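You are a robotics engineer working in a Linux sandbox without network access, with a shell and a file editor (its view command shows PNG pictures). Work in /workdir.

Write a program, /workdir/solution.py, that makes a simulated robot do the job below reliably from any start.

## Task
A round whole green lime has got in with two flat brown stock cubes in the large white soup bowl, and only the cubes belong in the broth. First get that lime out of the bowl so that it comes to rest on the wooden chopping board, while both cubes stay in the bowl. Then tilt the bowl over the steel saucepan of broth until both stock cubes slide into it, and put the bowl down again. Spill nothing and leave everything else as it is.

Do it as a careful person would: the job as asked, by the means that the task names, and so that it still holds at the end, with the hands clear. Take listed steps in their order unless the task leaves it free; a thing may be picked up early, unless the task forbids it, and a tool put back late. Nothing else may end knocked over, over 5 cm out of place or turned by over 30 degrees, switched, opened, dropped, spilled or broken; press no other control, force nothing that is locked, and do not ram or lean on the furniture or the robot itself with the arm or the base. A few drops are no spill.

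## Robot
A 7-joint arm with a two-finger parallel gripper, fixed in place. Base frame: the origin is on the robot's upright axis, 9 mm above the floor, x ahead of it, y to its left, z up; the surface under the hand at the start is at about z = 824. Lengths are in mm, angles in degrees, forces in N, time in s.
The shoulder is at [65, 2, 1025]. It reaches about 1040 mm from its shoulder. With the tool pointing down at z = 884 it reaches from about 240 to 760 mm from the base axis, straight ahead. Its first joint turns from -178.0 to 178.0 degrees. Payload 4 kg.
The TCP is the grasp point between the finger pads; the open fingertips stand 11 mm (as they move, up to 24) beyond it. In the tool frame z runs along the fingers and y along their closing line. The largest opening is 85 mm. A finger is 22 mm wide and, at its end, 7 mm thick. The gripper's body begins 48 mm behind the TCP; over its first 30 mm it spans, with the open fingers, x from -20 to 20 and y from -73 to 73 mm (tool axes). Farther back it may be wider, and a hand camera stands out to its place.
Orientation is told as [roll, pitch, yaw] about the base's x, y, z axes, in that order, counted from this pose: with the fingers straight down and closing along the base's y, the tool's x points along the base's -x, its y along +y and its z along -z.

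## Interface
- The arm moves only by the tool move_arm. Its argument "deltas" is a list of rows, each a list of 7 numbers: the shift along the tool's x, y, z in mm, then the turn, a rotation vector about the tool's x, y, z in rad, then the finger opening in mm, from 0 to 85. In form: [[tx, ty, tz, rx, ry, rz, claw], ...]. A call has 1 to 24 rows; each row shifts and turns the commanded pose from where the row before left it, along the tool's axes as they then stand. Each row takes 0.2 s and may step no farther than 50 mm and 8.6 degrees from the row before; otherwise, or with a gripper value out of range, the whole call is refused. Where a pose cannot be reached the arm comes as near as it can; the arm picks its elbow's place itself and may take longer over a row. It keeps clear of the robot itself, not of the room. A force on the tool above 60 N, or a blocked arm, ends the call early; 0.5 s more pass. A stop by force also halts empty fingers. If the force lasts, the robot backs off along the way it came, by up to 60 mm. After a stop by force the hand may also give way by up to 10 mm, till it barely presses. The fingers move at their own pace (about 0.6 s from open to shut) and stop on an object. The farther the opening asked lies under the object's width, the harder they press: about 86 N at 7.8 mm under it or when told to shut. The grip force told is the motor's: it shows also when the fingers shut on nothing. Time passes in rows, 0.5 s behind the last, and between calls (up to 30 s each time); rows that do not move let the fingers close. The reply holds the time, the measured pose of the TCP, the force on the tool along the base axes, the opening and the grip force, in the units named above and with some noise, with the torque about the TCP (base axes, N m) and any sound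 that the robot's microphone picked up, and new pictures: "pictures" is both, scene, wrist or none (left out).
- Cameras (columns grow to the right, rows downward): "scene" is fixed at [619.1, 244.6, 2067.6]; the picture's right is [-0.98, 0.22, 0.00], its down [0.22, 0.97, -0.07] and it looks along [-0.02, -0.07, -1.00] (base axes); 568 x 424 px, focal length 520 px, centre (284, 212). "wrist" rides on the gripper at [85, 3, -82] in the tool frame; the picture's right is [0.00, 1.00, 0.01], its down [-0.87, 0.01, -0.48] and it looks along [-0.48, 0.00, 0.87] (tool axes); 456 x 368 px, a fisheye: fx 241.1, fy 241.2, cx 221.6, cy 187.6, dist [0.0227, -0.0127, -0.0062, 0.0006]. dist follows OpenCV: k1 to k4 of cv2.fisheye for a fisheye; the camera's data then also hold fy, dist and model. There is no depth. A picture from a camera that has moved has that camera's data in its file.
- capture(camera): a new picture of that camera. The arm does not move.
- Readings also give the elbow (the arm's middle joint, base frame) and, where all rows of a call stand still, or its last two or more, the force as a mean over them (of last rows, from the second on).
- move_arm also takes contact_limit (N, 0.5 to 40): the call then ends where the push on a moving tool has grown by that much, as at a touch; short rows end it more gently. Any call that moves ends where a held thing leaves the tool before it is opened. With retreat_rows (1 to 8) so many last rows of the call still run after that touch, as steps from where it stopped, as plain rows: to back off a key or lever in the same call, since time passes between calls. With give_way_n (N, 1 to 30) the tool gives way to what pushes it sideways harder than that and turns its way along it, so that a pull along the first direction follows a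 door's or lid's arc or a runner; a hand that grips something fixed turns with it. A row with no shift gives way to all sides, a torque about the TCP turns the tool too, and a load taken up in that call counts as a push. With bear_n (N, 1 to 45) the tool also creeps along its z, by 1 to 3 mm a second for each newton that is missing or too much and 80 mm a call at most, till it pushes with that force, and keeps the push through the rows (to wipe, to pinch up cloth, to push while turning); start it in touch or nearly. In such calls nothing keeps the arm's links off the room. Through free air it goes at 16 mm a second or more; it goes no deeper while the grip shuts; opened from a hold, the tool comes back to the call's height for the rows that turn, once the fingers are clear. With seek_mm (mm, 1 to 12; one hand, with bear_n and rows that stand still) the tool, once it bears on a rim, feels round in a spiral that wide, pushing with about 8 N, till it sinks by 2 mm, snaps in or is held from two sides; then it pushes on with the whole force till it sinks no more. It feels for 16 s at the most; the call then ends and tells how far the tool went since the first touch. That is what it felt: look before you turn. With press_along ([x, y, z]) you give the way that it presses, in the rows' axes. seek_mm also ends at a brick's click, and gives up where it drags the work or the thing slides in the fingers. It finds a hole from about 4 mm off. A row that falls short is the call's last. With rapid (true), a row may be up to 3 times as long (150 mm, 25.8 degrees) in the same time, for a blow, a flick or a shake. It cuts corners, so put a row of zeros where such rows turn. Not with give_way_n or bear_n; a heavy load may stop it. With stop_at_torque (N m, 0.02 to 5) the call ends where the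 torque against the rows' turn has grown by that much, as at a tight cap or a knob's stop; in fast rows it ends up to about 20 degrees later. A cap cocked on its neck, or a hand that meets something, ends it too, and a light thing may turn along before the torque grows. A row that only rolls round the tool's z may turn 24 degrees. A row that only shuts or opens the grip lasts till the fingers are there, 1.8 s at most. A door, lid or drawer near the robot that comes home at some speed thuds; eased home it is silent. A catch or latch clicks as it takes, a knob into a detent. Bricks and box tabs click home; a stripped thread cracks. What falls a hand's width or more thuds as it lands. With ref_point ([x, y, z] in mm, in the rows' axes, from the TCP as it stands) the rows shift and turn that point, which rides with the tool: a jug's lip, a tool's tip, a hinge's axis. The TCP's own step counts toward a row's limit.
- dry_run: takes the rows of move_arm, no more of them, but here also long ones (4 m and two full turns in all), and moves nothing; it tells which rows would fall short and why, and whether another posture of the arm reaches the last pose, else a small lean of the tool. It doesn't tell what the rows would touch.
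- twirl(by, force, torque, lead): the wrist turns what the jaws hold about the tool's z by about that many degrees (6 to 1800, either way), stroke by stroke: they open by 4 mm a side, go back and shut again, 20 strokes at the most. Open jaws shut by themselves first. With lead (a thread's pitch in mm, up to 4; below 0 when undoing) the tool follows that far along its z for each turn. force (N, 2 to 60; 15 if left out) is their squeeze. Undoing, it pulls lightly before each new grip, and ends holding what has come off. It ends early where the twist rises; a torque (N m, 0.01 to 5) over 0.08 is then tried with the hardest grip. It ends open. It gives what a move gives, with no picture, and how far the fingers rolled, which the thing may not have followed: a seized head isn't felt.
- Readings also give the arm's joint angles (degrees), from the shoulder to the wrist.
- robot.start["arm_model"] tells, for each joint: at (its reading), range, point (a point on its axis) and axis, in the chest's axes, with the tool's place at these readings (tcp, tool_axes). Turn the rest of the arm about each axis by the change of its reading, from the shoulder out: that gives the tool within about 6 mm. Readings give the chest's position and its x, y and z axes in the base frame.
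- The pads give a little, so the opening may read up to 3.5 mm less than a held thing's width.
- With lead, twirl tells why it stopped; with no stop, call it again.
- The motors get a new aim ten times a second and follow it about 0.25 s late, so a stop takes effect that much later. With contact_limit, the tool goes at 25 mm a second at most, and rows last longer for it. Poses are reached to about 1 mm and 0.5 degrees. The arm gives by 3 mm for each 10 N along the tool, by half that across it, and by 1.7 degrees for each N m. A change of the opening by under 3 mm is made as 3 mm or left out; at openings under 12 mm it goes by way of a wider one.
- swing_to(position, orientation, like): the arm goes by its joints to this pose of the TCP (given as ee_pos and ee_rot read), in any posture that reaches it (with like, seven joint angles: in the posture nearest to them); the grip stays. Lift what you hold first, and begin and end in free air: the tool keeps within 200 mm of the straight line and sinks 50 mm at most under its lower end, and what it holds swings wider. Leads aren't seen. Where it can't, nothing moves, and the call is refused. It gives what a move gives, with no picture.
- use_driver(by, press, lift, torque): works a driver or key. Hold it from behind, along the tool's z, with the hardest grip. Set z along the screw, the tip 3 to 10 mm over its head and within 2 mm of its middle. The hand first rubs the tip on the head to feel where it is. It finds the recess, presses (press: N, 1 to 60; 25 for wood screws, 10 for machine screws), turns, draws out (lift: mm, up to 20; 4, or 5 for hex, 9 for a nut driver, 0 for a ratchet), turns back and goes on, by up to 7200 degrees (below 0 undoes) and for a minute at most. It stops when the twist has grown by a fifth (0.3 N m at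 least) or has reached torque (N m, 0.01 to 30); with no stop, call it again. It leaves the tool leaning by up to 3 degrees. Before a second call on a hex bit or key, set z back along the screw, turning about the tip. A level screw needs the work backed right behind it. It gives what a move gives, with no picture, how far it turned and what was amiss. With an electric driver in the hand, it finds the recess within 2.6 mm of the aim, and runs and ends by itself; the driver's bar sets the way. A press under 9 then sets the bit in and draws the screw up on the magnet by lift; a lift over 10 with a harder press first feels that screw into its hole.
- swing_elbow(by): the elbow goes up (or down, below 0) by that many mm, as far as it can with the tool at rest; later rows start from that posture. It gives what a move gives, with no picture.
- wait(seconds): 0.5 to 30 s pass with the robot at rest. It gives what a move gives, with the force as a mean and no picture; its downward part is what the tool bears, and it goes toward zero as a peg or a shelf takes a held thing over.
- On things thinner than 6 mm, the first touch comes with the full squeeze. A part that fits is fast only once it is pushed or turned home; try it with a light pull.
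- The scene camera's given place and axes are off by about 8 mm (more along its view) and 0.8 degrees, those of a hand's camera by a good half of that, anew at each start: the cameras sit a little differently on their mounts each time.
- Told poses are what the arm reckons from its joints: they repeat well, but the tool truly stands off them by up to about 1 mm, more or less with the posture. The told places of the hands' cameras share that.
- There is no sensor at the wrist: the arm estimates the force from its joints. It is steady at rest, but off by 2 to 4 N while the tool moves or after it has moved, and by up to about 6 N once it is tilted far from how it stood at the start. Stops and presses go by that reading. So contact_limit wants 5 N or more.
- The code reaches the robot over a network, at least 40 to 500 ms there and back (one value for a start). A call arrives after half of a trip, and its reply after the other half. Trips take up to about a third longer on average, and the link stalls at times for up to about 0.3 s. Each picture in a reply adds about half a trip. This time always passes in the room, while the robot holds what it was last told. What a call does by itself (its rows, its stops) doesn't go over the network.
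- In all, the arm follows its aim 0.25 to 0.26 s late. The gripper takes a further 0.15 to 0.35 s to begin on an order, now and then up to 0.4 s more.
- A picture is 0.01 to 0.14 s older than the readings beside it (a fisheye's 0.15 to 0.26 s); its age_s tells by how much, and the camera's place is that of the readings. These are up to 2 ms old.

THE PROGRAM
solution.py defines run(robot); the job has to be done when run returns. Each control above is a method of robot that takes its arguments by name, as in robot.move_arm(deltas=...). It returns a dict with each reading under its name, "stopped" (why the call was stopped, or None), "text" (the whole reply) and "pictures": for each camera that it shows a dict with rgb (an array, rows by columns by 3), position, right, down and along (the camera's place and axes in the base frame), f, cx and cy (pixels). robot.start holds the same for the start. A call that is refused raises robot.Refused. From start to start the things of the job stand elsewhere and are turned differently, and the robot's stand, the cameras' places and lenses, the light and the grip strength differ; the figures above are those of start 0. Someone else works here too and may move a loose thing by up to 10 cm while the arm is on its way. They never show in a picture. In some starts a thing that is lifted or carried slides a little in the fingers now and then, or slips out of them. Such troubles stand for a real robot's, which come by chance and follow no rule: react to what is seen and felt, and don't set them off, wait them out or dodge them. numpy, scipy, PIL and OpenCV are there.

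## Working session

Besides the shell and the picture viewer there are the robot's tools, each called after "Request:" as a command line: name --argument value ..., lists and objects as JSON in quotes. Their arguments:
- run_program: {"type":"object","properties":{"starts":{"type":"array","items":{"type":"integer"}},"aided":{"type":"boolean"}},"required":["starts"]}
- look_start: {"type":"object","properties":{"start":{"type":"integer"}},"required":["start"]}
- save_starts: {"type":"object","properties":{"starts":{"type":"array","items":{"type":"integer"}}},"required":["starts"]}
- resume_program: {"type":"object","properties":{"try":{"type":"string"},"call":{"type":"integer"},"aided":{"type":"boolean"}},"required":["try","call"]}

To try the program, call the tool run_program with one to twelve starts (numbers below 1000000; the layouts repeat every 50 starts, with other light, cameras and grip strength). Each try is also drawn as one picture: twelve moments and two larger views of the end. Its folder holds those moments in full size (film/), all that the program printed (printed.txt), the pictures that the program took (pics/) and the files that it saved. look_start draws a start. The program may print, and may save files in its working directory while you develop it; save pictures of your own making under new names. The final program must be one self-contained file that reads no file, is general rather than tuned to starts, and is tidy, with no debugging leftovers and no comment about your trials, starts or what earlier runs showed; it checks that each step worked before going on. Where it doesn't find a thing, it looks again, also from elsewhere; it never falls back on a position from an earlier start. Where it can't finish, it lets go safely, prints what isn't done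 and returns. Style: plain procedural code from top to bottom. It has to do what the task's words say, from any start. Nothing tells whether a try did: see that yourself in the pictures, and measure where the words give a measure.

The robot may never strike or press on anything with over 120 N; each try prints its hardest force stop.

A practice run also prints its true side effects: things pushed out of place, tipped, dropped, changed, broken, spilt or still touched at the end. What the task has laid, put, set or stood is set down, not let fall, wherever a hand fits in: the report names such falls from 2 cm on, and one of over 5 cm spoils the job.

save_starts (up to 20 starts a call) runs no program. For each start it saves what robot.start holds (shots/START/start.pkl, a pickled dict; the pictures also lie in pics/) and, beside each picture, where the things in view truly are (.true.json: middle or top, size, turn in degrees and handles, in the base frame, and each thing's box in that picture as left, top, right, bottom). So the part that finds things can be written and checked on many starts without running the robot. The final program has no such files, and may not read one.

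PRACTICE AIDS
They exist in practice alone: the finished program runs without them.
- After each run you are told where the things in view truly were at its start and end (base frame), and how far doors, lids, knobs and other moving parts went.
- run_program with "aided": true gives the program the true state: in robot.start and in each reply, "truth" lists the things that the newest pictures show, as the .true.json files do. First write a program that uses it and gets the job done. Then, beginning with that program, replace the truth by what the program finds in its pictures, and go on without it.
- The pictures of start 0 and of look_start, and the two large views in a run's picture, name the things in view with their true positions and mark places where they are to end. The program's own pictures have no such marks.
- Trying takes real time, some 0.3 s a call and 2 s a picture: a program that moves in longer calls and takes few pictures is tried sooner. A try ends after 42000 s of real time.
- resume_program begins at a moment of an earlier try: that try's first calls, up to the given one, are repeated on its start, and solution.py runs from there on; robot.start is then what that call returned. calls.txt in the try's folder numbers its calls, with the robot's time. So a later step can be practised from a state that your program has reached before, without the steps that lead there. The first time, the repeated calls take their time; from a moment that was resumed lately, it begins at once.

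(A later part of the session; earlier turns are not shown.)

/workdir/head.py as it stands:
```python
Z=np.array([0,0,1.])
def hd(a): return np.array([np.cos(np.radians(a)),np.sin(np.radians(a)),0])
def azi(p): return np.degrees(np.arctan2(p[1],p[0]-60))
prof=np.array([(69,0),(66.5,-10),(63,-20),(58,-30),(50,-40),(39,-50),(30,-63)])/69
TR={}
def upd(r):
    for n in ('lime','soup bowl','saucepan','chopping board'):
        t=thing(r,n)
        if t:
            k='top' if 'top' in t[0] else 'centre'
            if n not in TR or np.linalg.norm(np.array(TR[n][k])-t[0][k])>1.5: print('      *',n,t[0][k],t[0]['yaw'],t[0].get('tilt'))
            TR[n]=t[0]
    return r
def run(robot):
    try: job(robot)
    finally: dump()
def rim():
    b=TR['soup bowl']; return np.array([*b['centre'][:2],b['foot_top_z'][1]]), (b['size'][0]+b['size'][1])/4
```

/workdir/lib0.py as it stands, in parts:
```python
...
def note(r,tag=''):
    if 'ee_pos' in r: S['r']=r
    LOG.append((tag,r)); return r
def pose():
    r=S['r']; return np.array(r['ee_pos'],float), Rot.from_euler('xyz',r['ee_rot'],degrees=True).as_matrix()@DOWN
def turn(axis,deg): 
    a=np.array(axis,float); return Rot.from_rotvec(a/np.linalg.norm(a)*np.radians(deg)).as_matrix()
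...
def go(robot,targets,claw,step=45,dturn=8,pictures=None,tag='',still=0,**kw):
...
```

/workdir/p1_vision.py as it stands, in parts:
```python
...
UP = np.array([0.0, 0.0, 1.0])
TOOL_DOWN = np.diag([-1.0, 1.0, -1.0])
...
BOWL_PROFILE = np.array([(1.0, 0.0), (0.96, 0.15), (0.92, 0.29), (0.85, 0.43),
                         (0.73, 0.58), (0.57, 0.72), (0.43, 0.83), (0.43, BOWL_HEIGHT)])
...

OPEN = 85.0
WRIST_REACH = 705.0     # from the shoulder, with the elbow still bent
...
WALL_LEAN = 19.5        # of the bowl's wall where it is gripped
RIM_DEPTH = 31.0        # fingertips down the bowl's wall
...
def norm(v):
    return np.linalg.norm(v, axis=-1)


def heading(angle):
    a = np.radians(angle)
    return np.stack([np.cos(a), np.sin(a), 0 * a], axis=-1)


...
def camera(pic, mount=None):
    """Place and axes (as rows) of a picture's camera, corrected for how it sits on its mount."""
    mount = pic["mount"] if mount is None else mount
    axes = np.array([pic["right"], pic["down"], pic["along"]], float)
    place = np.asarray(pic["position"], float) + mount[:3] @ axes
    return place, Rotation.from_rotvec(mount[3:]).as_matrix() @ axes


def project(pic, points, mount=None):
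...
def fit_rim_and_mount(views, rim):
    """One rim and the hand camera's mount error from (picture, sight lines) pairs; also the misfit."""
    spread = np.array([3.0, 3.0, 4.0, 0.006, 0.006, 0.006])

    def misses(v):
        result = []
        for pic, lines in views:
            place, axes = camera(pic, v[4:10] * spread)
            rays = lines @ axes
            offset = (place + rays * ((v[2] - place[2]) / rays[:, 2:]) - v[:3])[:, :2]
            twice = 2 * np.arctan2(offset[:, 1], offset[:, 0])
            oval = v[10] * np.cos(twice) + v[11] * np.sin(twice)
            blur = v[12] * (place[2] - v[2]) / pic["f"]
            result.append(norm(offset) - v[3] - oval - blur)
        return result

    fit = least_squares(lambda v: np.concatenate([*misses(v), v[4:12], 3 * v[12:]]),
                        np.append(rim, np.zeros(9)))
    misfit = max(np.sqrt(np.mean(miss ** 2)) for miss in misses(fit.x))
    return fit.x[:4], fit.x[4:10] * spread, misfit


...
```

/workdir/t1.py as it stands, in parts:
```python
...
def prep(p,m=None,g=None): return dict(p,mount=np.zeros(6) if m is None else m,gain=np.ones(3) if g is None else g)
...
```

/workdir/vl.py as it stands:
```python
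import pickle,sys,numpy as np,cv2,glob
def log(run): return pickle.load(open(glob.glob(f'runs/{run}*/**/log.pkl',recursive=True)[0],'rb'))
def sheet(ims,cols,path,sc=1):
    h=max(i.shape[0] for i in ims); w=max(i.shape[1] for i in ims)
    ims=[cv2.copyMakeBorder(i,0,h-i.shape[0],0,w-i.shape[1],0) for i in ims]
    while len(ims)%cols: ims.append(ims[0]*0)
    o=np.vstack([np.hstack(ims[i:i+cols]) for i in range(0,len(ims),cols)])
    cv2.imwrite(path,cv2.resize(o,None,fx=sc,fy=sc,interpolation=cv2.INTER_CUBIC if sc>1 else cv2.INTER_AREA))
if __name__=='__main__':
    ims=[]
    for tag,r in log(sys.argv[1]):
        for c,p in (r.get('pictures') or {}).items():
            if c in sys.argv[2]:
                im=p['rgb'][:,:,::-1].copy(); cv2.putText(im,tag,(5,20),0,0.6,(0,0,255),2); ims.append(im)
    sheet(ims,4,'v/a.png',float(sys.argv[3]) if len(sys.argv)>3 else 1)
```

Request:
run_program --starts '[0,2,3]'

```text
start 0: the program ran to its end; ended at 118 s after 43 calls; force stops 0; side effects: none; picture: runs/007_start0/film.png
truly, at the start (base frame, mm): lime middle [422.0, 22.0, 860.0], turned -96.0 degrees; chopping board top [684.0, -53.0, 845.0], turned -96.0 degrees; soup bowl middle [424.0, 44.0, 856.0], turned -96.0 degrees; saucepan middle [677.0, 340.0, 878.0], turned 102.0 degrees; stock cube middle [439.0, 42.0, 837.0], turned -96.0 degrees; stock cube middle [408.0, 45.0, 837.0], turned -95.0 degrees; spring onion middle [580.0, 29.0, 852.0], turned -96.0 degrees; spring onion middle [615.0, 7.0, 852.0], turned -96.0 degrees; four zone key middle [360.0, 306.0, 829.0], slid to -0.0 (shut 0.0, open 1.0); teaspoon middle [650.0, 107.0, 851.0], turned -16.0 degrees; three zone key middle [364.0, 347.0, 829.0], slid to -0.0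 (shut 0.0, open 1.0)
truly, at the end (base frame, mm): lime middle [730.0, -178.0, 866.0], turned -110.0 degrees; chopping board top [684.0, -53.0, 845.0], turned -96.0 degrees; soup bowl middle [426.0, 44.0, 856.0], turned -99.0 degrees; saucepan middle [677.0, 340.0, 878.0], turned 102.0 degrees; teaspoon middle [650.0, 107.0, 851.0], turned -16.0 degrees; stock box lid middle [828.0, 183.0, 838.0], turned to -0.0 degrees (shut 0.0, open 150.0); small sauce bowl middle [757.0, 45.0, 862.0], turned -96.0 degrees; ginger piece middle [684.0, 33.0, 856.0], turned -96.0 degrees; spring onion middle [580.0, 29.0, 852.0], turned -96.0 degrees; spring onion middle [615.0, 7.0, 852.0], turned -96.0 degrees; lime half middle [786.0, -60.0, 885.0], turned -97.0 degrees; oak chopping board middle [684.0, -53.0, 835.0], turned -96.0 degrees; glass citrus juicer middle [780.0, -65.0, 868.0], turned 125.0 degrees; spring onion leaf middle [669.0, -79.0, 849.0], turned to -0.0 degrees (shut -70.0, open 70.0); spring onion leaf middle [633.0, -86.0, 848.0], turned to 0.0 degrees (shut -70.0, open 70.0); spring onion leaf middle [625.0, -92.0, 849.0], turned to 0.0 degrees (shut -70.0, open 70.0)
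truly, parts that move: four zone key slides from 0 (shut) to 1 (open) mm: -0 at the start, -0 to -0 on the way, -0 at the end; three zone key slides from 0 (shut) to 1 (open) mm: -0 at the start, -0 to -0 on the way, -0 at the end; spring onion leaf turns from -70 (shut) to 70 (open) degrees: 0 at the start, 0 to 0 on the way, 0 at the end; spring onion leaf turns from -70 (shut) to 70 (open) degrees: 0 at the start, 0 to 0 on the way, 0 at the end; spring onion leaf turns from -70 (shut) to 70 (open) degrees: -0.1 at the start, -0.1 to -0 on the way, -0 at the end; spring onion leaf turns from -70 (shut) to 70 (open) degrees: -0 at the start, -0 to -0 on the way, -0 at the end; spring onion leaf turns from -70 (shut) to 70 (open) degrees: 0 at the start, 0 to 0 on the way, -0 at the end; spring onion leaf turns from -70 (shut) to 70 (open) degrees: -0.1 at the start, -0.1 to -0 on the way, -0 at the end

start 2: the program ran to its end; ended at 170 s after 59 calls; force stops 0; side effects: saucepan was pushed out of place; picture: runs/007_start2/film.png
truly, at the start (base frame, mm): lime middle [404.0, 59.0, 874.0], turned -94.0 degrees; chopping board top [662.0, -9.0, 859.0], turned -93.0 degrees; soup bowl middle [405.0, 83.0, 870.0], turned -93.0 degrees; saucepan middle [556.0, 404.0, 893.0], turned 158.0 degrees; stock cube middle [421.0, 83.0, 851.0], turned -94.0 degrees; stock cube middle [389.0, 85.0, 851.0], turned -93.0 degrees; spring onion middle [551.0, 68.0, 867.0], turned -93.0 degrees; spring onion middle [588.0, 49.0, 867.0], turned -93.0 degrees; spring onion leaf middle [604.0, -52.0, 863.0], turned to 0.0 degrees (shut -70.0, open 70.0); spring onion leaf middle [613.0, -45.0, 862.0], turned to 0.0 degrees (shut -70.0, open 70.0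); teaspoon middle [617.0, 152.0, 866.0], turned -12.0 degrees; spring onion leaf middle [629.0, -66.0, 867.0], turned to -0.1 degrees (shut -70.0, open 70.0); ginger piece middle [657.0, 78.0, 870.0], turned -93.0 degrees; spring onion leaf middle [637.0, -60.0, 862.0], turned to -0.1 degrees (shut -70.0, open 70.0); spring onion leaf middle [649.0, -36.0, 863.0], turned to 0.1 degrees (shut -70.0, open 70.0); spring onion leaf middle [646.0, -63.0, 868.0], turned to -0.1 degrees (shut -70.0, open 70.0)
truly, at the end (base frame, mm): lime middle [727.0, -139.0, 880.0], turned -103.0 degrees; chopping board top [662.0, -9.0, 859.0], turned -93.0 degrees; soup bowl middle [398.0, 13.0, 870.0], turned -148.0 degrees; saucepan middle [507.0, 431.0, 893.0], turned 155.0 degrees; teaspoon middle [617.0, 152.0, 866.0], turned -12.0 degrees; stock box lid middle [817.0, 235.0, 853.0], turned to -0.0 degrees (shut 0.0, open 150.0); spring onion middle [551.0, 68.0, 867.0], turned -93.0 degrees; four zone key middle [331.0, 347.0, 843.0], slid to -0.0 (shut 0.0, open 1.0); stock cube box middle [819.0, 234.0, 845.0], turned -116.0 degrees; three zone key middle [333.0, 389.0, 843.0], slid to -0.0 (shut 0.0, open 1.0); ginger piece middle [657.0, 78.0, 870.0], turned -93.0 degrees; small sauce bowl middle [730.0, 95.0, 876.0], turned -93.0 degrees; two zone key middle [336.0, 431.0, 843.0], slid to -0.0 (shut 0.0, open 1.0); spring onion middle [588.0, 49.0, 867.0], turned -93.0 degrees; one zone key middle [338.0, 473.0, 843.0], slid to -0.0 (shut 0.0, open 1.0); plus key middle [342.0, 538.0, 843.0], slid to -0.0 (shut 0.0, open 1.0)
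truly, parts that move: spring onion leaf turns from -70 (shut) to 70 (open) degrees: 0 at the start, 0 to 0 on the way, 0 at the end; spring onion leaf turns from -70 (shut) to 70 (open) degrees: 0 at the start, 0 to 0 on the way, 0 at the end; spring onion leaf turns from -70 (shut) to 70 (open) degrees: -0.1 at the start, -0.1 to -0 on the way, -0 at the end; spring onion leaf turns from -70 (shut) to 70 (open) degrees: -0.1 at the start, -0.1 to -0 on the way, -0 at the end; spring onion leaf turns from -70 (shut) to 70 (open) degrees: 0.1 at the start, 0 to 0.1 on the way, -0 at the end; spring onion leaf turns from -70 (shut) to 70 (open) degrees: -0.1 at the start, -0.1 to -0 on the way, -0 at the end; four zone key slides from 0 (shut) to 1 (open) mm: -0 at the start, -0 to -0 on the way, -0 at the end; stock box lid turns from 0 (shut) to 150 (open) degrees: -0 at the start, -0 to -0 on the way, -0 at the end

start 3: the program ran to its end; ended at 113 s after 43 calls; force stops 0; side effects: none; picture: runs/007_start3/film.png
truly, at the start (base frame, mm): lime middle [345.0, 141.0, 916.0], turned -84.0 degrees; chopping board top [637.0, 96.0, 901.0], turned -75.0 degrees; soup bowl middle [342.0, 165.0, 913.0], turned -84.0 degrees; saucepan middle [478.0, 568.0, 936.0], turned 129.0 degrees; stock cube middle [359.0, 168.0, 893.0], turned -84.0 degrees; stock cube middle [325.0, 164.0, 893.0], turned -83.0 degrees; spring onion middle [505.0, 138.0, 909.0], turned -75.0 degrees; spring onion middle [548.0, 129.0, 909.0], turned -76.0 degrees; spring onion leaf middle [594.0, 36.0, 905.0], turned to 0.0 degrees (shut -70.0, open 70.0); spring onion leaf middle [600.0, 45.0, 904.0], turned to 0.0 degrees (shut -70.0, open 70.0); lemongrass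 stalk middle [528.0, -160.0, 884.0], turned 0.0 degrees; spring onion leaf middle [623.0, 30.0, 909.0], turned to -0.1 degrees (shut -70.0, open 70.0); spring onion leaf middle [628.0, 38.0, 904.0], turned to -0.0 degrees (shut -70.0, open 70.0); spring onion leaf middle [639.0, 38.0, 911.0], turned to -0.1 degrees (shut -70.0, open 70.0); spring onion leaf middle [633.0, 65.0, 905.0], turned to 0.0 degrees (shut -70.0, open 70.0); lemongrass stalk middle [546.0, -206.0, 884.0], turned -5.0 degrees
truly, at the end (base frame, mm): lime middle [737.0, -19.0, 922.0], turned -87.0 degrees; chopping board top [637.0, 96.0, 901.0], turned -75.0 degrees; soup bowl middle [345.0, 164.0, 913.0], turned -83.0 degrees; saucepan middle [478.0, 568.0, 936.0], turned 129.0 degrees; teaspoon middle [544.0, 240.0, 908.0], turned 5.0 degrees; stock box lid middle [742.0, 383.0, 894.0], turned to -0.0 degrees (shut 0.0, open 150.0); stock cube box middle [743.0, 383.0, 887.0], turned -58.0 degrees; small sauce bowl middle [672.0, 218.0, 919.0], turned -75.0 degrees; ginger piece middle [606.0, 180.0, 912.0], turned -75.0 degrees; spring onion middle [505.0, 138.0, 909.0], turned -75.0 degrees; spring onion middle [548.0, 129.0, 909.0], turned -76.0 degrees; four zone key middle [222.0, 420.0, 884.0], slid to -0.0 (shut 0.0, open 1.0); three zone key middle [217.0, 463.0, 884.0], slid to -0.0 (shut 0.0, open 1.0); two zone key middle [213.0, 506.0, 884.0], slid to -0.0 (shut 0.0, open 1.0); one zone key middle [208.0, 549.0, 884.0], slid to -0.0 (shut 0.0, open 1.0); lime half middle [740.0, 127.0, 943.0], turned -76.0 degrees
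truly, parts that move: spring onion leaf turns from -70 (shut) to 70 (open) degrees: 0 at the start, 0 to 0 on the way, 0 at the end; spring onion leaf turns from -70 (shut) to 70 (open) degrees: 0 at the start, 0 to 0 on the way, 0 at the end; spring onion leaf turns from -70 (shut) to 70 (open) degrees: -0.1 at the start, -0.1 to -0 on the way, -0 at the end; spring onion leaf turns from -70 (shut) to 70 (open) degrees: -0 at the start, -0 to -0 on the way, 0 at the end; spring onion leaf turns from -70 (shut) to 70 (open) degrees: -0.1 at the start, -0.1 to -0 on the way, -0 at the end; spring onion leaf turns from -70 (shut) to 70 (open) degrees: 0 at the start, 0 to 0 on the way, -0 at the end; four zone key slides from 0 (shut) to 1 (open) mm: -0 at the start, -0 to -0 on the way, -0 at the end; top utensil unit drawer slides from 0 (shut) to 459 (open) mm: 0 at the start, 0 to 0 on the way, 0 at the end
```

```bash
cd /workdir; grep -v "spot_bowl" runs/007_start2/trace.txt | sed 's/ j\[[^]]*\]//; s/  */ /g; s/stopped in row/stop/; s/the force on the tool changed.*/touch/' | cut -c1-150 | awk 'NR>8' | grep -v "measure_lime t\|measure_bowl t\|None"
```

```text
 fit_rim_and_mount -> ([405.4 82.8 902.2 69.7] [ -0.2 -4.7 -12.4 -0. 0. 0. ] 0.29)
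 free_spot -> ([ 715.4 -169.2 859.7] 60.53)
 free_spot -> ([613.4 108.8 859.7] 42.05)
 free_spot -> ([611.4 106.8 859.7] 42.94)
 free_spot -> ([ 715.4 -169.2 859.7] 60.53)
8 find_board t22 [ 670.8 -185.8 1056.6] F[-2 1 -1] w85.3 g0 P 
 free_spot -> ([ 727.4 -149.2 859.7] 60.83)
 find_board -> [ 727.4 -149.2 859.7]
 fit_lime -> {mid=[403.9 59.3 873.6] rad=20.07 yaw=80.80 slo=-11.57 mis=0.44}
 measure_lime -> {mid=[403.9 59.3 873.6] rad=20.07 yaw=80.80 slo=-11.57 mis=0.44}
 lies_on_board -> False
11 locate_bowl t29 [412.8 35.8 999.6] F[-1 -1 -1] w85.3 g0 P 
 locate_bowl -> <pic>
12 pick_lime t31 [405.1 82.3 958.8] F[-1 1 -1] w52.4 g0 P 
13 pick_lime t35 [403.5 63.4 886.6] F[-2 1 0] w52.1 g0 
14 pick_lime t37 [404.7 63.6 886.7] F[-2 1 2] w40.5 g14 
15 pick_lime t39 [403.8 82. 966.3] F[ 0 0 -1] w40.5 g15 
 pick_lime -> True
16 place_lime t42 [ 705.9 -184.7 991. ] F[-2 0 -2] w40.5 g14 P 
 free_spot -> ([ 725.4 -149.2 859.7] 60.00)
17 place_lime t45 [ 725.3 -148.8 905.4] F[-1 0 0] w40.5 g15 
18 lower_to_touch t47 [ 725.1 -148.9 896.2] F[-2 2 0] w40.5 g15 ['stop 7: touch
 lower_to_touch -> True
19 release_lime t49 [ 725.1 -148.9 896.2] F[-2 2 0] w46.4 g0 
20 release_lime t51 [ 725.1 -148.9 896.2] F[-2 2 0] w56.4 g0 
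21 release_lime t52 [ 724.6 -149.2 951.3] F[-1 -1 -2] w56.4 g0 
 place_lime -> [ 725.4 -149.2 859.7]
 fit_lime -> {mid=[ 726.7 -140.7 875.6] rad=21.39 yaw=73.35 slo=-13.24 mis=0.37}
 measure_lime -> {mid=[ 726.7 -140.7 875.6] rad=21.39 yaw=73.35 slo=-13.24 mis=0.37}
 lies_on_board -> True
 spot_pan -> (0.77 [640. 350.6 941.9 89.9])
25 measure_pan t60 [ 577.4 275.8 1112.5] F[-1 0 -1] w85.3 g0 P 
 spot_pan -> (0.73 [637.5 368.1 941.9 89.9])
26 measure_pan t62 [ 642.7 332.6 1120.3] F[-1 0 -1] w85.3 g0 P 
 spot_pan -> (0.75 [640. 365.6 941.9 87.2])
27 locate_bowl t66 [412.8 35.7 999.2] F[-2 0 0] w85.3 g0 P 
 locate_bowl -> <pic>
 count_cubes -> 2
28 pick_bowl t67 [319.5 62.7 952.3] F[ 0 -1 0] w34.0 g0 P 
29 pick_bowl t71 [339. 67.4 896.2] F[-1 0 -2] w34.0 g0 
30 pick_bowl t73 [338.2 67.4 895.9] F[-2 0 -2] w10.8 g25 P 
31 pick_bowl t75 [339.1 66.8 920.9] F[-1 0 -7] w10.8 g26 P 
 pick_bowl -> True
32 carry_to_pan t80 [ 614.3 232.7 1070.8] F[-2 -2 -6] w22.7 g26 P 
 spot_pan -> (0.41 [639.7 368.2 942.9 87.2])
33 carry_to_pan t82 [ 577.2 290.9 1071.4] F[-1 0 -6] w22.7 g26 P 
 spot_pan -> (0.45 [637.2 373.2 942.9 87.2])
34 carry_to_pan t84 [ 555.4 339. 1015.2] F[-2 -1 -5] w22.4 g26 
 carry_to_pan -> True
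35 pour t88 [ 533.8 387.1 1042.3] F[-1 0 -6] w9.2 g26 P 
36 pour t93 [ 570.3 342.6 1051.4] F[-3 0 -7] w4.1 g23 P 
37 pour t98 [ 554.7 340.2 1016.5] F[-2 0 -6] w4.3 g23 P 
38 put_bowl_down t103 [340. 67. 925.6] F[-2 0 -4] w4.3 g24 P 
39 lower_to_touch t106 [339.6 67.4 909.7] F[ 0 -1 -3] w4.1 g23 ['stop 9: touch
 lower_to_touch -> True
40 put_bowl_down t108 [340. 67.3 910.7] F[ 0 -2 1] w34.3 g1 
41 put_bowl_down t110 [318.4 61.6 970.5] F[-1 0 0] w34.0 g0 
42 locate_bowl t112 [413.6 36.5 999.3] F[-1 1 -2] w85.3 g0 P 
43 locate_bowl t113 [397.7 -17.6 999.6] F[-1 1 -1] w85.3 g0 P 
 locate_bowl -> <pic>
 count_cubes -> 2
44 pick_bowl t115 [307.8 22.5 951.3] F[-1 0 -2] w34.3 g0 P 
45 pick_bowl t118 [329.2 24.5 897.3] F[-2 0 0] w34.3 g0 
46 pick_bowl t121 [329. 24.1 896.6] F[-2 -1 0] w11.6 g26 P 
47 pick_bowl t125 [327.9 24.9 920.4] F[ 0 1 -6] w11.6 g26 P 
 pick_bowl -> True
48 carry_to_pan t131 [ 613.7 232. 1073.6] F[ 0 0 -8] w11.6 g26 P 
 spot_pan -> (0.50 [589.7 385.7 942.9 87.2])
49 carry_to_pan t134 [ 531.5 306.7 1071.4] F[-1 0 -6] w11.6 g26 P 
 spot_pan -> (0.45 [587.2 395.7 942.9 87.2])
50 carry_to_pan t136 [ 506.1 363.1 1016.1] F[-2 -1 -6] w11.6 g26 
 carry_to_pan -> True
51 pour t140 [ 479.2 407.4 1042.1] F[-2 0 -7] w11.6 g26 P 
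52 pour t144 [ 520.2 368.1 1051.3] F[-4 -1 -5] w11.6 g25 P 
53 pour t149 [ 504.3 363.4 1016.1] F[-2 0 -5] w11.6 g25 P 
54 put_bowl_down t156 [327.7 23.4 926. ] F[-1 0 -5] w11.6 g26 P 
55 lower_to_touch t159 [328. 23.4 906. ] F[-1 1 -6] w11.6 g25 ['stop 11: touch
 lower_to_touch -> True
56 put_bowl_down t161 [328.5 23.7 905.7] F[-2 -1 -2] w34.0 g0 
57 put_bowl_down t163 [306.5 21.7 966.3] F[ 0 0 -1] w34.0 g0 
58 locate_bowl t165 [ 397.7 -17. 1000.1] F[-2 0 0] w85.3 g0 P 
 locate_bowl -> <pic>
 count_cubes -> 0
59 t169 [ 588.1 347.7 1082.6] F[-2 -1 -1] w85.3 g0 P 
```

```bash
cd /workdir; cat > show.py <<'E'
import sys
from vl import *
# usage: show.py run scale cols idx[s]...
L=log(sys.argv[1]); ims=[]
for a in sys.argv[4:]:
    tag,r=L[int(a.rstrip('s'))]; im=r['pictures']['scene' if a.endswith('s') else 'wrist']['rgb'][:,:,::-1].copy()
    if a.endswith('s'): im=cv2.resize(im,(493,368),interpolation=cv2.INTER_AREA)
    cv2.putText(im,tag,(5,24),0,0.8,(0,0,255),2); ims.append(im)
sheet(ims,int(sys.argv[3]),'v/a.png',float(sys.argv[2]))
E
python3 show.py 007_start2 .7 5 31 32 32s 35 36 38 47 48 52 59; grep -h "pick_bowl t\|pour t\|carry_to_pan t" runs/007_start[03]/trace.txt | grep -o "w[0-9.]* g[0-9]*" | tr '\n' ' '
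```

```text
w34.4 g0 w34.4 g0 w11.2 g86 w11.2 g86 w11.2 g86 w11.2 g86 w11.2 g86 w10.8 g85 w10.8 g86 w10.8 g85 w34.4 g0 w34.4 g0 w11.6 g42 w11.6 g42 w11.6 g42 w11.6 g42 w11.6 g42 w11.2 g42 w11.2 g42 w11.2 g42 
```

View /workdir/v/a.png

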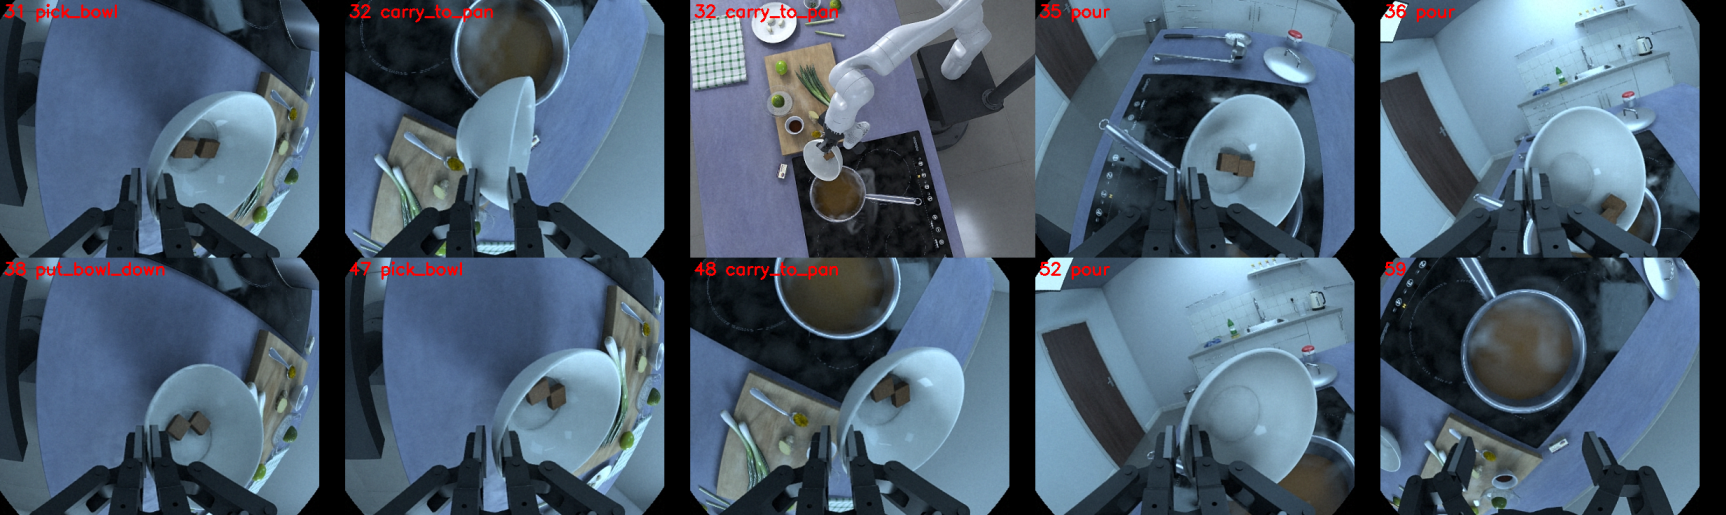

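```bash
cd /workdir; cat > exp4.py <<'E'
import io,contextlib
def q(*a,**k):
    with contextlib.redirect_stdout(io.StringIO()): return upd(go(*a,**k))
def job(robot):
    r=note(robot.start,'start')
    q(robot,[],34,pictures='wrist',still=1)
    c0,rad=rim()
    for beta,depth,off in CFG:
      out=[]
      for claw in (0,5,7):
        c,rad=rim(); az=azi(c0)
        be=np.radians(beta); g=hd(180); z=-(np.cos(be)*Z+np.sin(be)*g); x=-np.cross(Z,g); RG=np.c_[x,np.cross(z,x),z]
        PG=g*(rad+off)+z*(depth-24)
        def tool(c,B): return c+B@PG,B@RG
        B0=turn(Z,az); p,R=tool(c,B0)
        if claw==0: q(robot,[(p-z*55,R)],34)
        q(robot,[(p,R)],34,step=10)
        r=q(robot,[],claw,still=2)
        def rep(r,cc,B):
            b=TR['soup bowl']; e=np.array(b['centre'])-(cc-B[:,2]*b['size'][2]/2)
            return '%s t%d w%.1f g%.0f |'%(np.round(B.T@e).astype(int),b['tilt'],r['width'],r['grip_force'])
        out+=['w%.1f g%.0f'%(r['width'],r['grip_force'])]
        out.append(rep(q(robot,[tool(c+Z*25,B0)],claw,step=12,pictures='wrist',still=3,tag='%d %d %d'%(beta,depth,claw)),c+Z*25,B0))
        q(robot,[tool(c0,B0)],claw,step=6)
        q(robot,[],34,still=2,pictures='wrist')
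      p,R=pose(); q(robot,[(p-z*60,R)],34,step=15,pictures='wrist')
      print((beta,depth),*out)
CFG=[(19.5,31,1),(19.5,37,1),(25,31,3),(25,37,3),(30,37,5),(30,44,5),(25,44,3),(35,44,7),(35,52,7)]
E
cat lib0.py head.py exp4.py > solution.py
```

```text
(no output)
```

Request:
resume_program --try "007_start2" --call 27 --aided true

```text
start 2: the program ran to its end; ended at 279 s after 154 calls; force stops 0; side effects: none; picture: runs/008_start2/film.png
truly, at the start (base frame, mm): lime middle [404.0, 59.0, 874.0], turned -94.0 degrees; chopping board top [662.0, -9.0, 859.0], turned -93.0 degrees; soup bowl middle [405.0, 83.0, 870.0], turned -93.0 degrees; saucepan middle [556.0, 404.0, 893.0], turned 158.0 degrees; stock cube middle [421.0, 83.0, 851.0], turned -94.0 degrees; stock cube middle [389.0, 85.0, 851.0], turned -93.0 degrees; spring onion middle [551.0, 68.0, 867.0], turned -93.0 degrees; spring onion middle [588.0, 49.0, 867.0], turned -93.0 degrees; spring onion leaf middle [604.0, -52.0, 863.0], turned to 0.0 degrees (shut -70.0, open 70.0); spring onion leaf middle [613.0, -45.0, 862.0], turned to 0.0 degrees (shut -70.0, open 70.0); teaspoon middle [617.0, 152.0, 866.0], turned -12.0 degrees; spring onion leaf middle [629.0, -66.0, 867.0], turned to -0.1 degrees (shut -70.0, open 70.0); ginger piece middle [657.0, 78.0, 870.0], turned -93.0 degrees; spring onion leaf middle [637.0, -60.0, 862.0], turned to -0.1 degrees (shut -70.0, open 70.0); spring onion leaf middle [649.0, -36.0, 863.0], turned to 0.1 degrees (shut -70.0, open 70.0); spring onion leaf middle [646.0, -63.0, 868.0], turned to -0.1 degrees (shut -70.0, open 70.0)
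truly, at the end (base frame, mm): lime middle [727.0, -139.0, 880.0], turned -103.0 degrees; chopping board top [662.0, -9.0, 859.0], turned -93.0 degrees; soup bowl middle [406.0, 83.0, 870.0], turned -94.0 degrees; saucepan middle [556.0, 404.0, 893.0], turned 158.0 degrees; stock cube middle [423.0, 83.0, 851.0], turned -94.0 degrees; stock cube middle [390.0, 84.0, 851.0], turned -93.0 degrees; spring onion middle [551.0, 68.0, 867.0], turned -93.0 degrees; top utensil unit drawer middle [459.0, 2.0, 724.0], slid to 0.0 (shut 0.0, open 447.0); spring onion middle [588.0, 49.0, 867.0], turned -93.0 degrees; four zone key middle [331.0, 347.0, 843.0], slid to -0.0 (shut 0.0, open 1.0); spring onion leaf middle [604.0, -52.0, 863.0], turned to 0.0 degrees (shut -70.0, open 70.0); spring onion leaf middle [613.0, -45.0, 862.0], turned to 0.0 degrees (shut -70.0, open 70.0); teaspoon middle [617.0, 152.0, 866.0], turned -12.0 degrees; three zone key middle [333.0, 389.0, 843.0], slid to -0.0 (shut 0.0, open 1.0); spring onion leaf middle [629.0, -66.0, 867.0], turned to -0.0 degrees (shut -70.0, open 70.0); ginger piece middle [657.0, 78.0, 870.0], turned -93.0 degrees
truly, parts that move: spring onion leaf turns from -70 (shut) to 70 (open) degrees: 0 at the start, 0 to 0 on the way, 0 at the end; spring onion leaf turns from -70 (shut) to 70 (open) degrees: 0 at the start, 0 to 0 on the way, 0 at the end; spring onion leaf turns from -70 (shut) to 70 (open) degrees: -0.1 at the start, -0.1 to -0 on the way, -0 at the end; spring onion leaf turns from -70 (shut) to 70 (open) degrees: -0.1 at the start, -0.1 to -0 on the way, -0 at the end; spring onion leaf turns from -70 (shut) to 70 (open) degrees: 0.1 at the start, 0 to 0.1 on the way, -0 at the end; spring onion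 leaf turns from -70 (shut) to 70 (open) degrees: -0.1 at the start, -0.1 to -0 on the way, -0 at the end; four zone key slides from 0 (shut) to 1 (open) mm: -0 at the start, -0 to -0 on the way, -0 at the end; top utensil unit drawer slides from 0 (shut) to 447 (open) mm: 0 at the start, 0 to 0 on the way, 0 at the end
(19.5, 31) w11.1 g26 [ 1 -2  1] t1 w11.1 g25 | w11.1 g18 [ 0 -1  1] t0 w11.1 g18 | w10.8 g19 [0 0 2] t1 w10.8 g19 |
(19.5, 37) w11.1 g26 [ 0  0 -2] t1 w11.1 g26 | w11.6 g25 [ 0  1 -3] t2 w11.1 g26 | w11.1 g18 [-1 -1 -3] t2 w11.1 g17 |
(25, 31) w0.0 g20 [  0   0 -25] t0 w0.0 g21 | w5.9 g0 [  0   0 -25] t0 w5.9 g0 | w5.9 g0 [  0   0 -25] t0 w5.9 g0 |
(25, 37) w0.0 g21 [  0   0 -25] t0 w0.0 g21 | w5.9 g0 [  0   0 -25] t0 w5.9 g0 | w5.9 g0 [  0   0 -25] t0 w5.9 g0 |
(30, 37) w0.0 g21 [  0   0 -25] t0 w0.0 g20 | w5.9 g0 [  0   0 -25] t0 w5.9 g0 | w5.9 g0 [  0   0 -25] t0 w5.9 g0 |
(30, 44) w0.0 g20 [  0   0 -25] t0 w0.0 g21 | w5.9 g0 [  0   0 -25] t0 w5.9 g0 | w5.9 g0 [  0   0 -25] t0 w5.9 g0 |
(25, 44) w0.0 g21 [  0   0 -25] t0 w0.0 g20 | w5.9 g0 [  0   0 -25] t0 w5.9 g0 | w5.9 g0 [  0   0 -25] t0 w5.9 g0 |
(35, 44) w0.0 g21 [  0   0 -25] t0 w0.0 g20 | w5.9 g0 [  0   0 -25] t0 w5.9 g0 | w5.9 g0 [  0   0 -25] t0 w5.9 g0 |
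(35, 52) w0.0 g21 [  0   0 -25] t0 w0.0 g21 | w5.9 g0 [  0   0 -25] t0 w5.9 g0 | w5.9 g0 [  0   0 -25] t0 w5.9 g0 |
```

```bash
cd /workdir; python3 - <<'E'
from vl import *
L=log('008')
for i in (35,36,37,38,39,53,54,139,140):
    t,r=L[i]; print(i,r['ee_pos'],r['ee_rot'],np.round(r['joint angles']),[l for l in r['text'].split('\n') if 'reach' in l or 'stop' in l])
E
grep -h "pick_bowl t" runs/007_start[03]/trace.txt | sed -n '3p;7p'
```

```text
35 [320.9, 67.2, 946.6] [20.1, 0.0, -76.6] [  8. -11.  -6. 140.  -2.  30.  92.] []
36 [314.8, 66.6, 946.0] [24.8, 0.2, -76.6] [ -5. -15. -15. 145. -13.  25. 104.] []
37 [316.1, 67.0, 944.1] [24.8, 0.1, -76.5] [-16. -15. -23. 145. -20.  26. 112.] ['out of reach, approached as far as the arm can: row 1 (row 1: joint 4 at its end (1 is at the shoulder); short by 7.0 mm and 0.0 degrees)']
38 [316.1, 67.3, 943.8] [24.8, 0.2, -76.5] [-16. -15. -23. 145. -20.  25. 112.] []
39 [324.4, 66.5, 935.5] [24.8, 0.1, -76.6] [-41. -15. -42. 145. -36.  26. 132.] ["out of reach, approached as far as the arm can: row 2 (row 2: the arm would meet the robot's body; short by 9.0 mm and 0.0 degrees)"]
53 [317.2, 67.2, 939.3] [25.0, 0.0, -76.6] [-36. -17. -37. 145. -34.  27. 130.] []
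54 [317.4, 67.2, 939.6] [25.0, 0.0, -76.6] [-36. -17. -37. 145. -34.  27. 130.] ['out of reach, approached as far as the arm can: row 1 (row 1: joint 4 at its end (1 is at the shoulder); short by 9.0 mm and 0.0 degrees)']
139 [322.7, 67.3, 934.4] [24.8, 0.1, -76.6] [-42. -16. -42. 145. -37.  26. 133.] ['out of reach, approached as far as the arm can: row 1 (row 1: joint 4 at its end (1 is at the shoulder); short by 9.0 mm and 1.0 degrees)']
140 [322.7, 67.3, 934.4] [24.8, 0.1, -76.6] [-42. -16. -42. 145. -37.  26. 133.] []
30 pick_bowl t74 [356.9  36.5 879.7] F[ 0 -1  2] w11.2 g86 j[ -3   6 -10 144   4  11  85] P 
30 pick_bowl t71 [281.9 126.6 937. ] F[ 0  0 -1] w11.6 g42 j[ 21 -11  -6 143  -5  29  97] P 
```

```bash
cd /workdir; cat > exp5.py <<'E'
import io,contextlib
def q(*a,**k):
    with contextlib.redirect_stdout(io.StringIO()): return upd(go(*a,**k))
def job(robot):
    r=note(robot.start,'start'); p,R=pose()
    for d in ([0,0,0],[0,0,30],[0,0,60],[0,0,120],[70,40,120],[140,80,130],[210,120,140],[275,165,150],[210,120,140]):
        r=q(robot,[(p+d,R)],0,step=8,pictures='wrist',still=1)
        print(r['t'],d,r['width'],r['grip_force'],TR['soup bowl']['tilt'],np.round(np.array(TR['soup bowl']['centre'])-r['ee_pos']),r['ft_torque'])
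    for step in (25,35,49):
      for way in ([[0,0,120],[0,0,0]],[[0,0,120],[275,165,150]]):
        r=q(robot,[(p+d,R) for d in way],0,step=step,pictures='wrist',still=1)
        print(r['t'],step,r['width'],r['grip_force'],TR['soup bowl']['tilt'],np.round(np.array(TR['soup bowl']['centre'])-r['ee_pos']))
E
cat lib0.py head.py exp5.py > solution.py
```

```text
(no output)
```

Request:
resume_program --try "007_start2" --call 31 --aided true

```text
start 2: the program ran to its end; ended at 124 s after 15 calls; force stops 0; side effects: soup bowl is still touched; picture: runs/009_start2/film.png
truly, at the start (base frame, mm): lime middle [404.0, 59.0, 874.0], turned -94.0 degrees; chopping board top [662.0, -9.0, 859.0], turned -93.0 degrees; soup bowl middle [405.0, 83.0, 870.0], turned -93.0 degrees; saucepan middle [556.0, 404.0, 893.0], turned 158.0 degrees; stock cube middle [421.0, 83.0, 851.0], turned -94.0 degrees; stock cube middle [389.0, 85.0, 851.0], turned -93.0 degrees; spring onion middle [551.0, 68.0, 867.0], turned -93.0 degrees; spring onion middle [588.0, 49.0, 867.0], turned -93.0 degrees; spring onion leaf middle [604.0, -52.0, 863.0], turned to 0.0 degrees (shut -70.0, open 70.0); spring onion leaf middle [613.0, -45.0, 862.0], turned to 0.0 degrees (shut -70.0, open 70.0); teaspoon middle [617.0, 152.0, 866.0], turned -12.0 degrees; spring onion leaf middle [629.0, -66.0, 867.0], turned to -0.1 degrees (shut -70.0, open 70.0); ginger piece middle [657.0, 78.0, 870.0], turned -93.0 degrees; spring onion leaf middle [637.0, -60.0, 862.0], turned to -0.1 degrees (shut -70.0, open 70.0); spring onion leaf middle [649.0, -36.0, 863.0], turned to 0.1 degrees (shut -70.0, open 70.0); spring onion leaf middle [646.0, -63.0, 868.0], turned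 to -0.1 degrees (shut -70.0, open 70.0)
truly, at the end (base frame, mm): lime middle [727.0, -139.0, 880.0], turned -103.0 degrees; chopping board top [662.0, -9.0, 859.0], turned -93.0 degrees; soup bowl middle [685.0, 247.0, 1041.0], turned -97.0 degrees; saucepan middle [556.0, 404.0, 893.0], turned 158.0 degrees; stock cube middle [701.0, 246.0, 1023.0], turned -97.0 degrees; stock cube middle [667.0, 249.0, 1022.0], turned -96.0 degrees; teaspoon middle [617.0, 152.0, 866.0], turned -12.0 degrees; ginger piece middle [657.0, 78.0, 870.0], turned -93.0 degrees; small sauce bowl middle [730.0, 95.0, 876.0], turned -93.0 degrees; spring onion middle [551.0, 68.0, 867.0], turned -93.0 degrees; spring onion middle [588.0, 49.0, 867.0], turned -93.0 degrees; stock box lid middle [817.0, 235.0, 853.0], turned to -0.0 degrees (shut 0.0, open 150.0); stock cube box middle [819.0, 234.0, 845.0], turned -116.0 degrees; oak chopping board middle [662.0, -9.0, 849.0], turned -93.0 degrees; lime half middle [766.0, -10.0, 900.0], turned -93.0 degrees; spring onion leaf middle [649.0, -36.0, 863.0], turned to -0.0 degrees (shut -70.0, open 70.0)
truly, parts that move: spring onion leaf turns from -70 (shut) to 70 (open) degrees: 0 at the start, 0 to 0 on the way, 0 at the end; spring onion leaf turns from -70 (shut) to 70 (open) degrees: 0 at the start, 0 to 0 on the way, 0 at the end; spring onion leaf turns from -70 (shut) to 70 (open) degrees: -0.1 at the start, -0.1 to -0 on the way, -0 at the end; spring onion leaf turns from -70 (shut) to 70 (open) degrees: -0.1 at the start, -0.1 to -0 on the way, -0 at the end; spring onion leaf turns from -70 (shut) to 70 (open) degrees: 0.1 at the start, -0 to 0.1 on the way, -0 at the end; spring onion leaf turns from -70 (shut) to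 70 (open) degrees: -0.1 at the start, -0.1 to -0 on the way, -0 at the end; four zone key slides from 0 (shut) to 1 (open) mm: -0 at the start, -0 to -0 on the way, -0 at the end; three zone key slides from 0 (shut) to 1 (open) mm: -0 at the start, -0 to -0 on the way, -0 at the end
76.5 [0, 0, 0] 10.8 25.9 1 [ 68.  15. -25.] [0.0, 0.11, -0.11]
78.6 [0, 0, 30] 10.8 25.9 1 [ 68.  15. -24.] [0.0, 0.11, 0.01]
80.4 [0, 0, 60] 10.8 26.0 1 [ 68.  15. -24.] [0.26, 0.23, 0.01]
83.1 [0, 0, 120] 10.8 25.7 1 [ 69.  16. -25.] [0.0, 0.1, -0.07]
86.2 [70, 40, 120] 10.8 26.0 0 [ 68.  15. -25.] [-0.03, 0.07, 0.04]
89.5 [140, 80, 130] 10.8 25.8 0 [ 68.  16. -24.] [-0.15, 0.01, -0.01]
92.8 [210, 120, 140] 10.8 25.9 1 [ 68.  16. -24.] [-0.09, -0.02, 0.0]
96.2 [275, 165, 150] 10.8 26.0 0 [ 68.  15. -25.] [0.05, -0.09, -0.02]
99.5 [210, 120, 140] 10.8 25.3 0 [ 68.  16. -25.] [-0.08, 0.41, -0.01]
103.6 25 10.8 26.1 0 [ 68.  16. -25.]
108.5 25 10.8 25.7 0 [ 68.  16. -25.]
112.5 35 10.0 25.5 1 [ 70.  16. -29.]
116.4 35 10.0 25.4 1 [ 70.  17. -30.]
119.7 49 10.0 26.1 1 [ 69.  16. -29.]
123.5 49 10.0 25.8 1 [ 70.  16. -30.]
```

```bash
cd /workdir; cat >> p1_vision.py <<'E'

# ---------------------------------------------------------------- the bowl in the hand
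# The bowl's own frame lies in the middle of its rim, with z up and x away from the gripped side.
# A slip is [sag, twist, swivel, sideways, outwards]: turns about the tool's x, y, z and shifts along its y, z.

def bowl_in_tool(radius, slip):
    """The bowl's pose in the tool's frame after one slip, or after each of many."""
    slip = np.asarray(slip, float)
    attitude = (turn([0, 1, 0], -WALL_LEAN) @ turn(UP, -90) @ TOOL_DOWN).T
    centre = attitude @ [radius + 1.0, 0.0, 0.0] - (RIM_DEPTH - FINGER_TIP) * UP
    pinch = 15.0 * UP
    turned = Rotation.from_euler("xzy", slip[..., [0, 2, 1]], degrees=True).as_matrix()
    return turned @ (centre - pinch) + pinch + slip[..., 2:] * [0, 1, 1], turned @ attitude


def bowl_edges(radius, centres, attitudes, eye):
    """For many poses, points on the rim and the outline of the wall, and a step across the edge at each."""
    eye = np.einsum("ni,nij->nj", eye - centres, attitudes)[:, None, :]
    spokes = heading(np.arange(0.0, 360.0, 7.5))
    rim = np.broadcast_to((radius - 0.5) * spokes, (len(centres), *spokes.shape))
    points, across = [rim], [np.cross(np.cross(UP, spokes), rim - eye)]
    depth = np.linspace(0.1, 0.75, 10)
    size = np.interp(depth, BOWL_PROFILE[:, 1], BOWL_PROFILE[:, 0])
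    taper = np.gradient(size, depth)
    cosine = (radius * size - taper * (radius * depth + eye[..., 2])) / norm(eye[..., :2])
    for side in (-1, 1):
        angle = np.arctan2(eye[..., 1], eye[..., 0]) + side * np.arccos(np.clip(cosine, -1, 1))
        outwards = heading(np.degrees(angle))
        points.append(radius * (size[:, None] * outwards - depth[:, None] * UP))
        across.append((outwards + taper[:, None] * UP) * (np.abs(cosine) < 1)[..., None])
    points, across = np.concatenate(points, axis=1), np.concatenate(across, axis=1)
    across = across / np.maximum(norm(across), 1e-9)[..., None]
    return centres[:, None, :] + points @ attitudes.swapaxes(1, 2), across @ attitudes.swapaxes(1, 2)


def fit_slip(pic, tool, radius, last):
    """The slip whose bowl edges best match the hand camera's picture, and how well they do."""
    grey = cv2.GaussianBlur(np.asarray(pic["rgb"], np.float32)[..., :2].mean(axis=-1), (0, 0), 1.2)
    gy, gx = np.gradient(grey)
    slope = gx + 1j * gy
    edges = np.exp(2j * np.angle(slope)) * np.abs(slope) ** 2 / (np.abs(slope) ** 2 + 4.0)
    fields = {blur: ndimage.gaussian_filter(edges, blur) for blur in (4.0, 2.5, 1.0)}

    def match(slips, blur):
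        centres, attitudes = bowl_in_tool(radius, slips)
        points, across = bowl_edges(radius, tool[0] + centres @ tool[1].T, tool[1] @ attitudes, camera(pic)[0])
        uv = project(pic, points)
        normal = (project(pic, points + across) - uv) @ [1, 1j]
        seen = ndimage.map_coordinates(fields[blur], [uv[..., 1], uv[..., 0]], order=1)
        return (seen * (normal.conj() / (np.abs(normal) + 1e-6)) ** 2).real.mean(axis=1)

    def refine(slip):
        draws = np.random.default_rng(0)
        for blur, spread in ((4.0, 3.0), (2.5, 2.0), (2.5, 1.5), (1.0, 1.2), (1.0, 0.8), (1.0, 0.5), (1.0, 0.3)):
            slips = np.vstack([slip, slip + spread * draws.standard_normal((200, 5))])
            scores = match(slips, blur) - 4e-4 * (slips[:, 2:4] ** 2).sum(axis=1)
            slip = slips[scores.argmax()]
        return scores.max(), slip

    best = refine(last)
    if best[0] < 0.45:
        slips = np.mgrid[-4:61:4, -64:65:4, 0:1, 0:1, -4:25:4].reshape(5, -1).T.astype(float)
        seeds = slips[np.argsort(match(slips, 4.0))[-10:]]
        best = max([best, *map(refine, seeds)], key=lambda found: found[0])
    return best

E
sed -i 's/^OPEN = 85.0$/OPEN = 85.0\nFINGER_TIP = 24.0       # beyond the TCP, with the fingers shut/; s/spread = np.array(\[3.0, 3.0, 4.0, 0.006, 0.006, 0.006\])/spread = np.array([4.0, 4.0, 8.0, 0.007, 0.007, 0.007])/' p1_vision.py
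cat > t2.py <<'E'
from t1 import *; import sys
def tp(r): return np.array(r['ee_pos']),Rotation.from_euler('xyz',r['ee_rot'],degrees=True).as_matrix()@TOOL_DOWN
def draw(r,st,last=np.zeros(5),slip=None):
    p=prep(r['pictures']['wrist'],st['mount']); T=tp(r); t0=time.time(); sc=0
    if slip is None: sc,slip=fit_slip(p,T,st['bowl'][3],last)
    c,A=bowl_in_tool(st['bowl'][3],slip[None]); pts,ac=bowl_edges(st['bowl'][3],T[0]+c@T[1].T,T[1]@A,camera(p)[0])
    im=p['rgb'][:,:,::-1].copy()
    for u in project(p,pts[0][norm(ac[0])>0]): cv2.circle(im,tuple(np.round(u).astype(int).tolist()),2,(0,0,255),-1)
    return im,sc,slip,T[0]+T[1]@c[0],T[1]@A[0],time.time()-t0
if __name__=='__main__':
  ims=[]
  for run,idx in (('007_start2',[31,32,34,35,36,38,52]),('007_start0',[31,36]),('007_start3',[36])):
    L=log(run)
    for i in idx:
        im,sc,slip,c,A,dt=draw(L[i][1],L[i][1]['_state']); ims.append(im); print(run,i,'%.2f'%sc,slip,'%.1fs'%dt)
  sheet(ims,5,'v/a.png',.7)
  st={'mount':np.array([-.3,-2.5,2.5,0,-.0035,-.009]),'bowl':[0,0,0,71.7]}
  k=0
  for t,r in log('005'):
    if r.get('pictures') and r['grip_force']>10:
        k+=1
        if k%4!=2 and k not in(12,16): continue
        im,sc,slip,c,A,dt=draw(r,st); b=[x for x in r['truth'] if x['name']=='soup bowl'][0]
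        print('%.2f'%sc,slip,r['width'],'err',c-A[:,2]*32.5-b['centre'],round(np.degrees(np.arccos(A[2,2]))-b['tilt'],1))
E
python3 t2.py
```

```text
007_start2 31 0.52 [-0.4  0.3 -0.7  2.4  2.9] 0.1s
007_start2 32 0.63 [49.1  3.1 -0.9 -5.5 13.9] 0.4sTraceback (most recent call last):
  File "/workdir/t2.py", line 15, in <module>
    im,sc,slip,c,A,dt=draw(L[i][1],L[i][1]['_state']); ims.append(im); print(run,i,'%.2f'%sc,slip,'%.1fs'%dt)
                      ~~~~^^^^^^^^^^^^^^^^^^^^^^^^^^^
  File "/workdir/t2.py", line 4, in draw
    p=prep(r['pictures']['wrist'],st['mount']); T=tp(r); t0=time.time(); sc=0
           ~~~~~~~~~~~~~^^^^^^^^^
KeyError: 'wrist'
```

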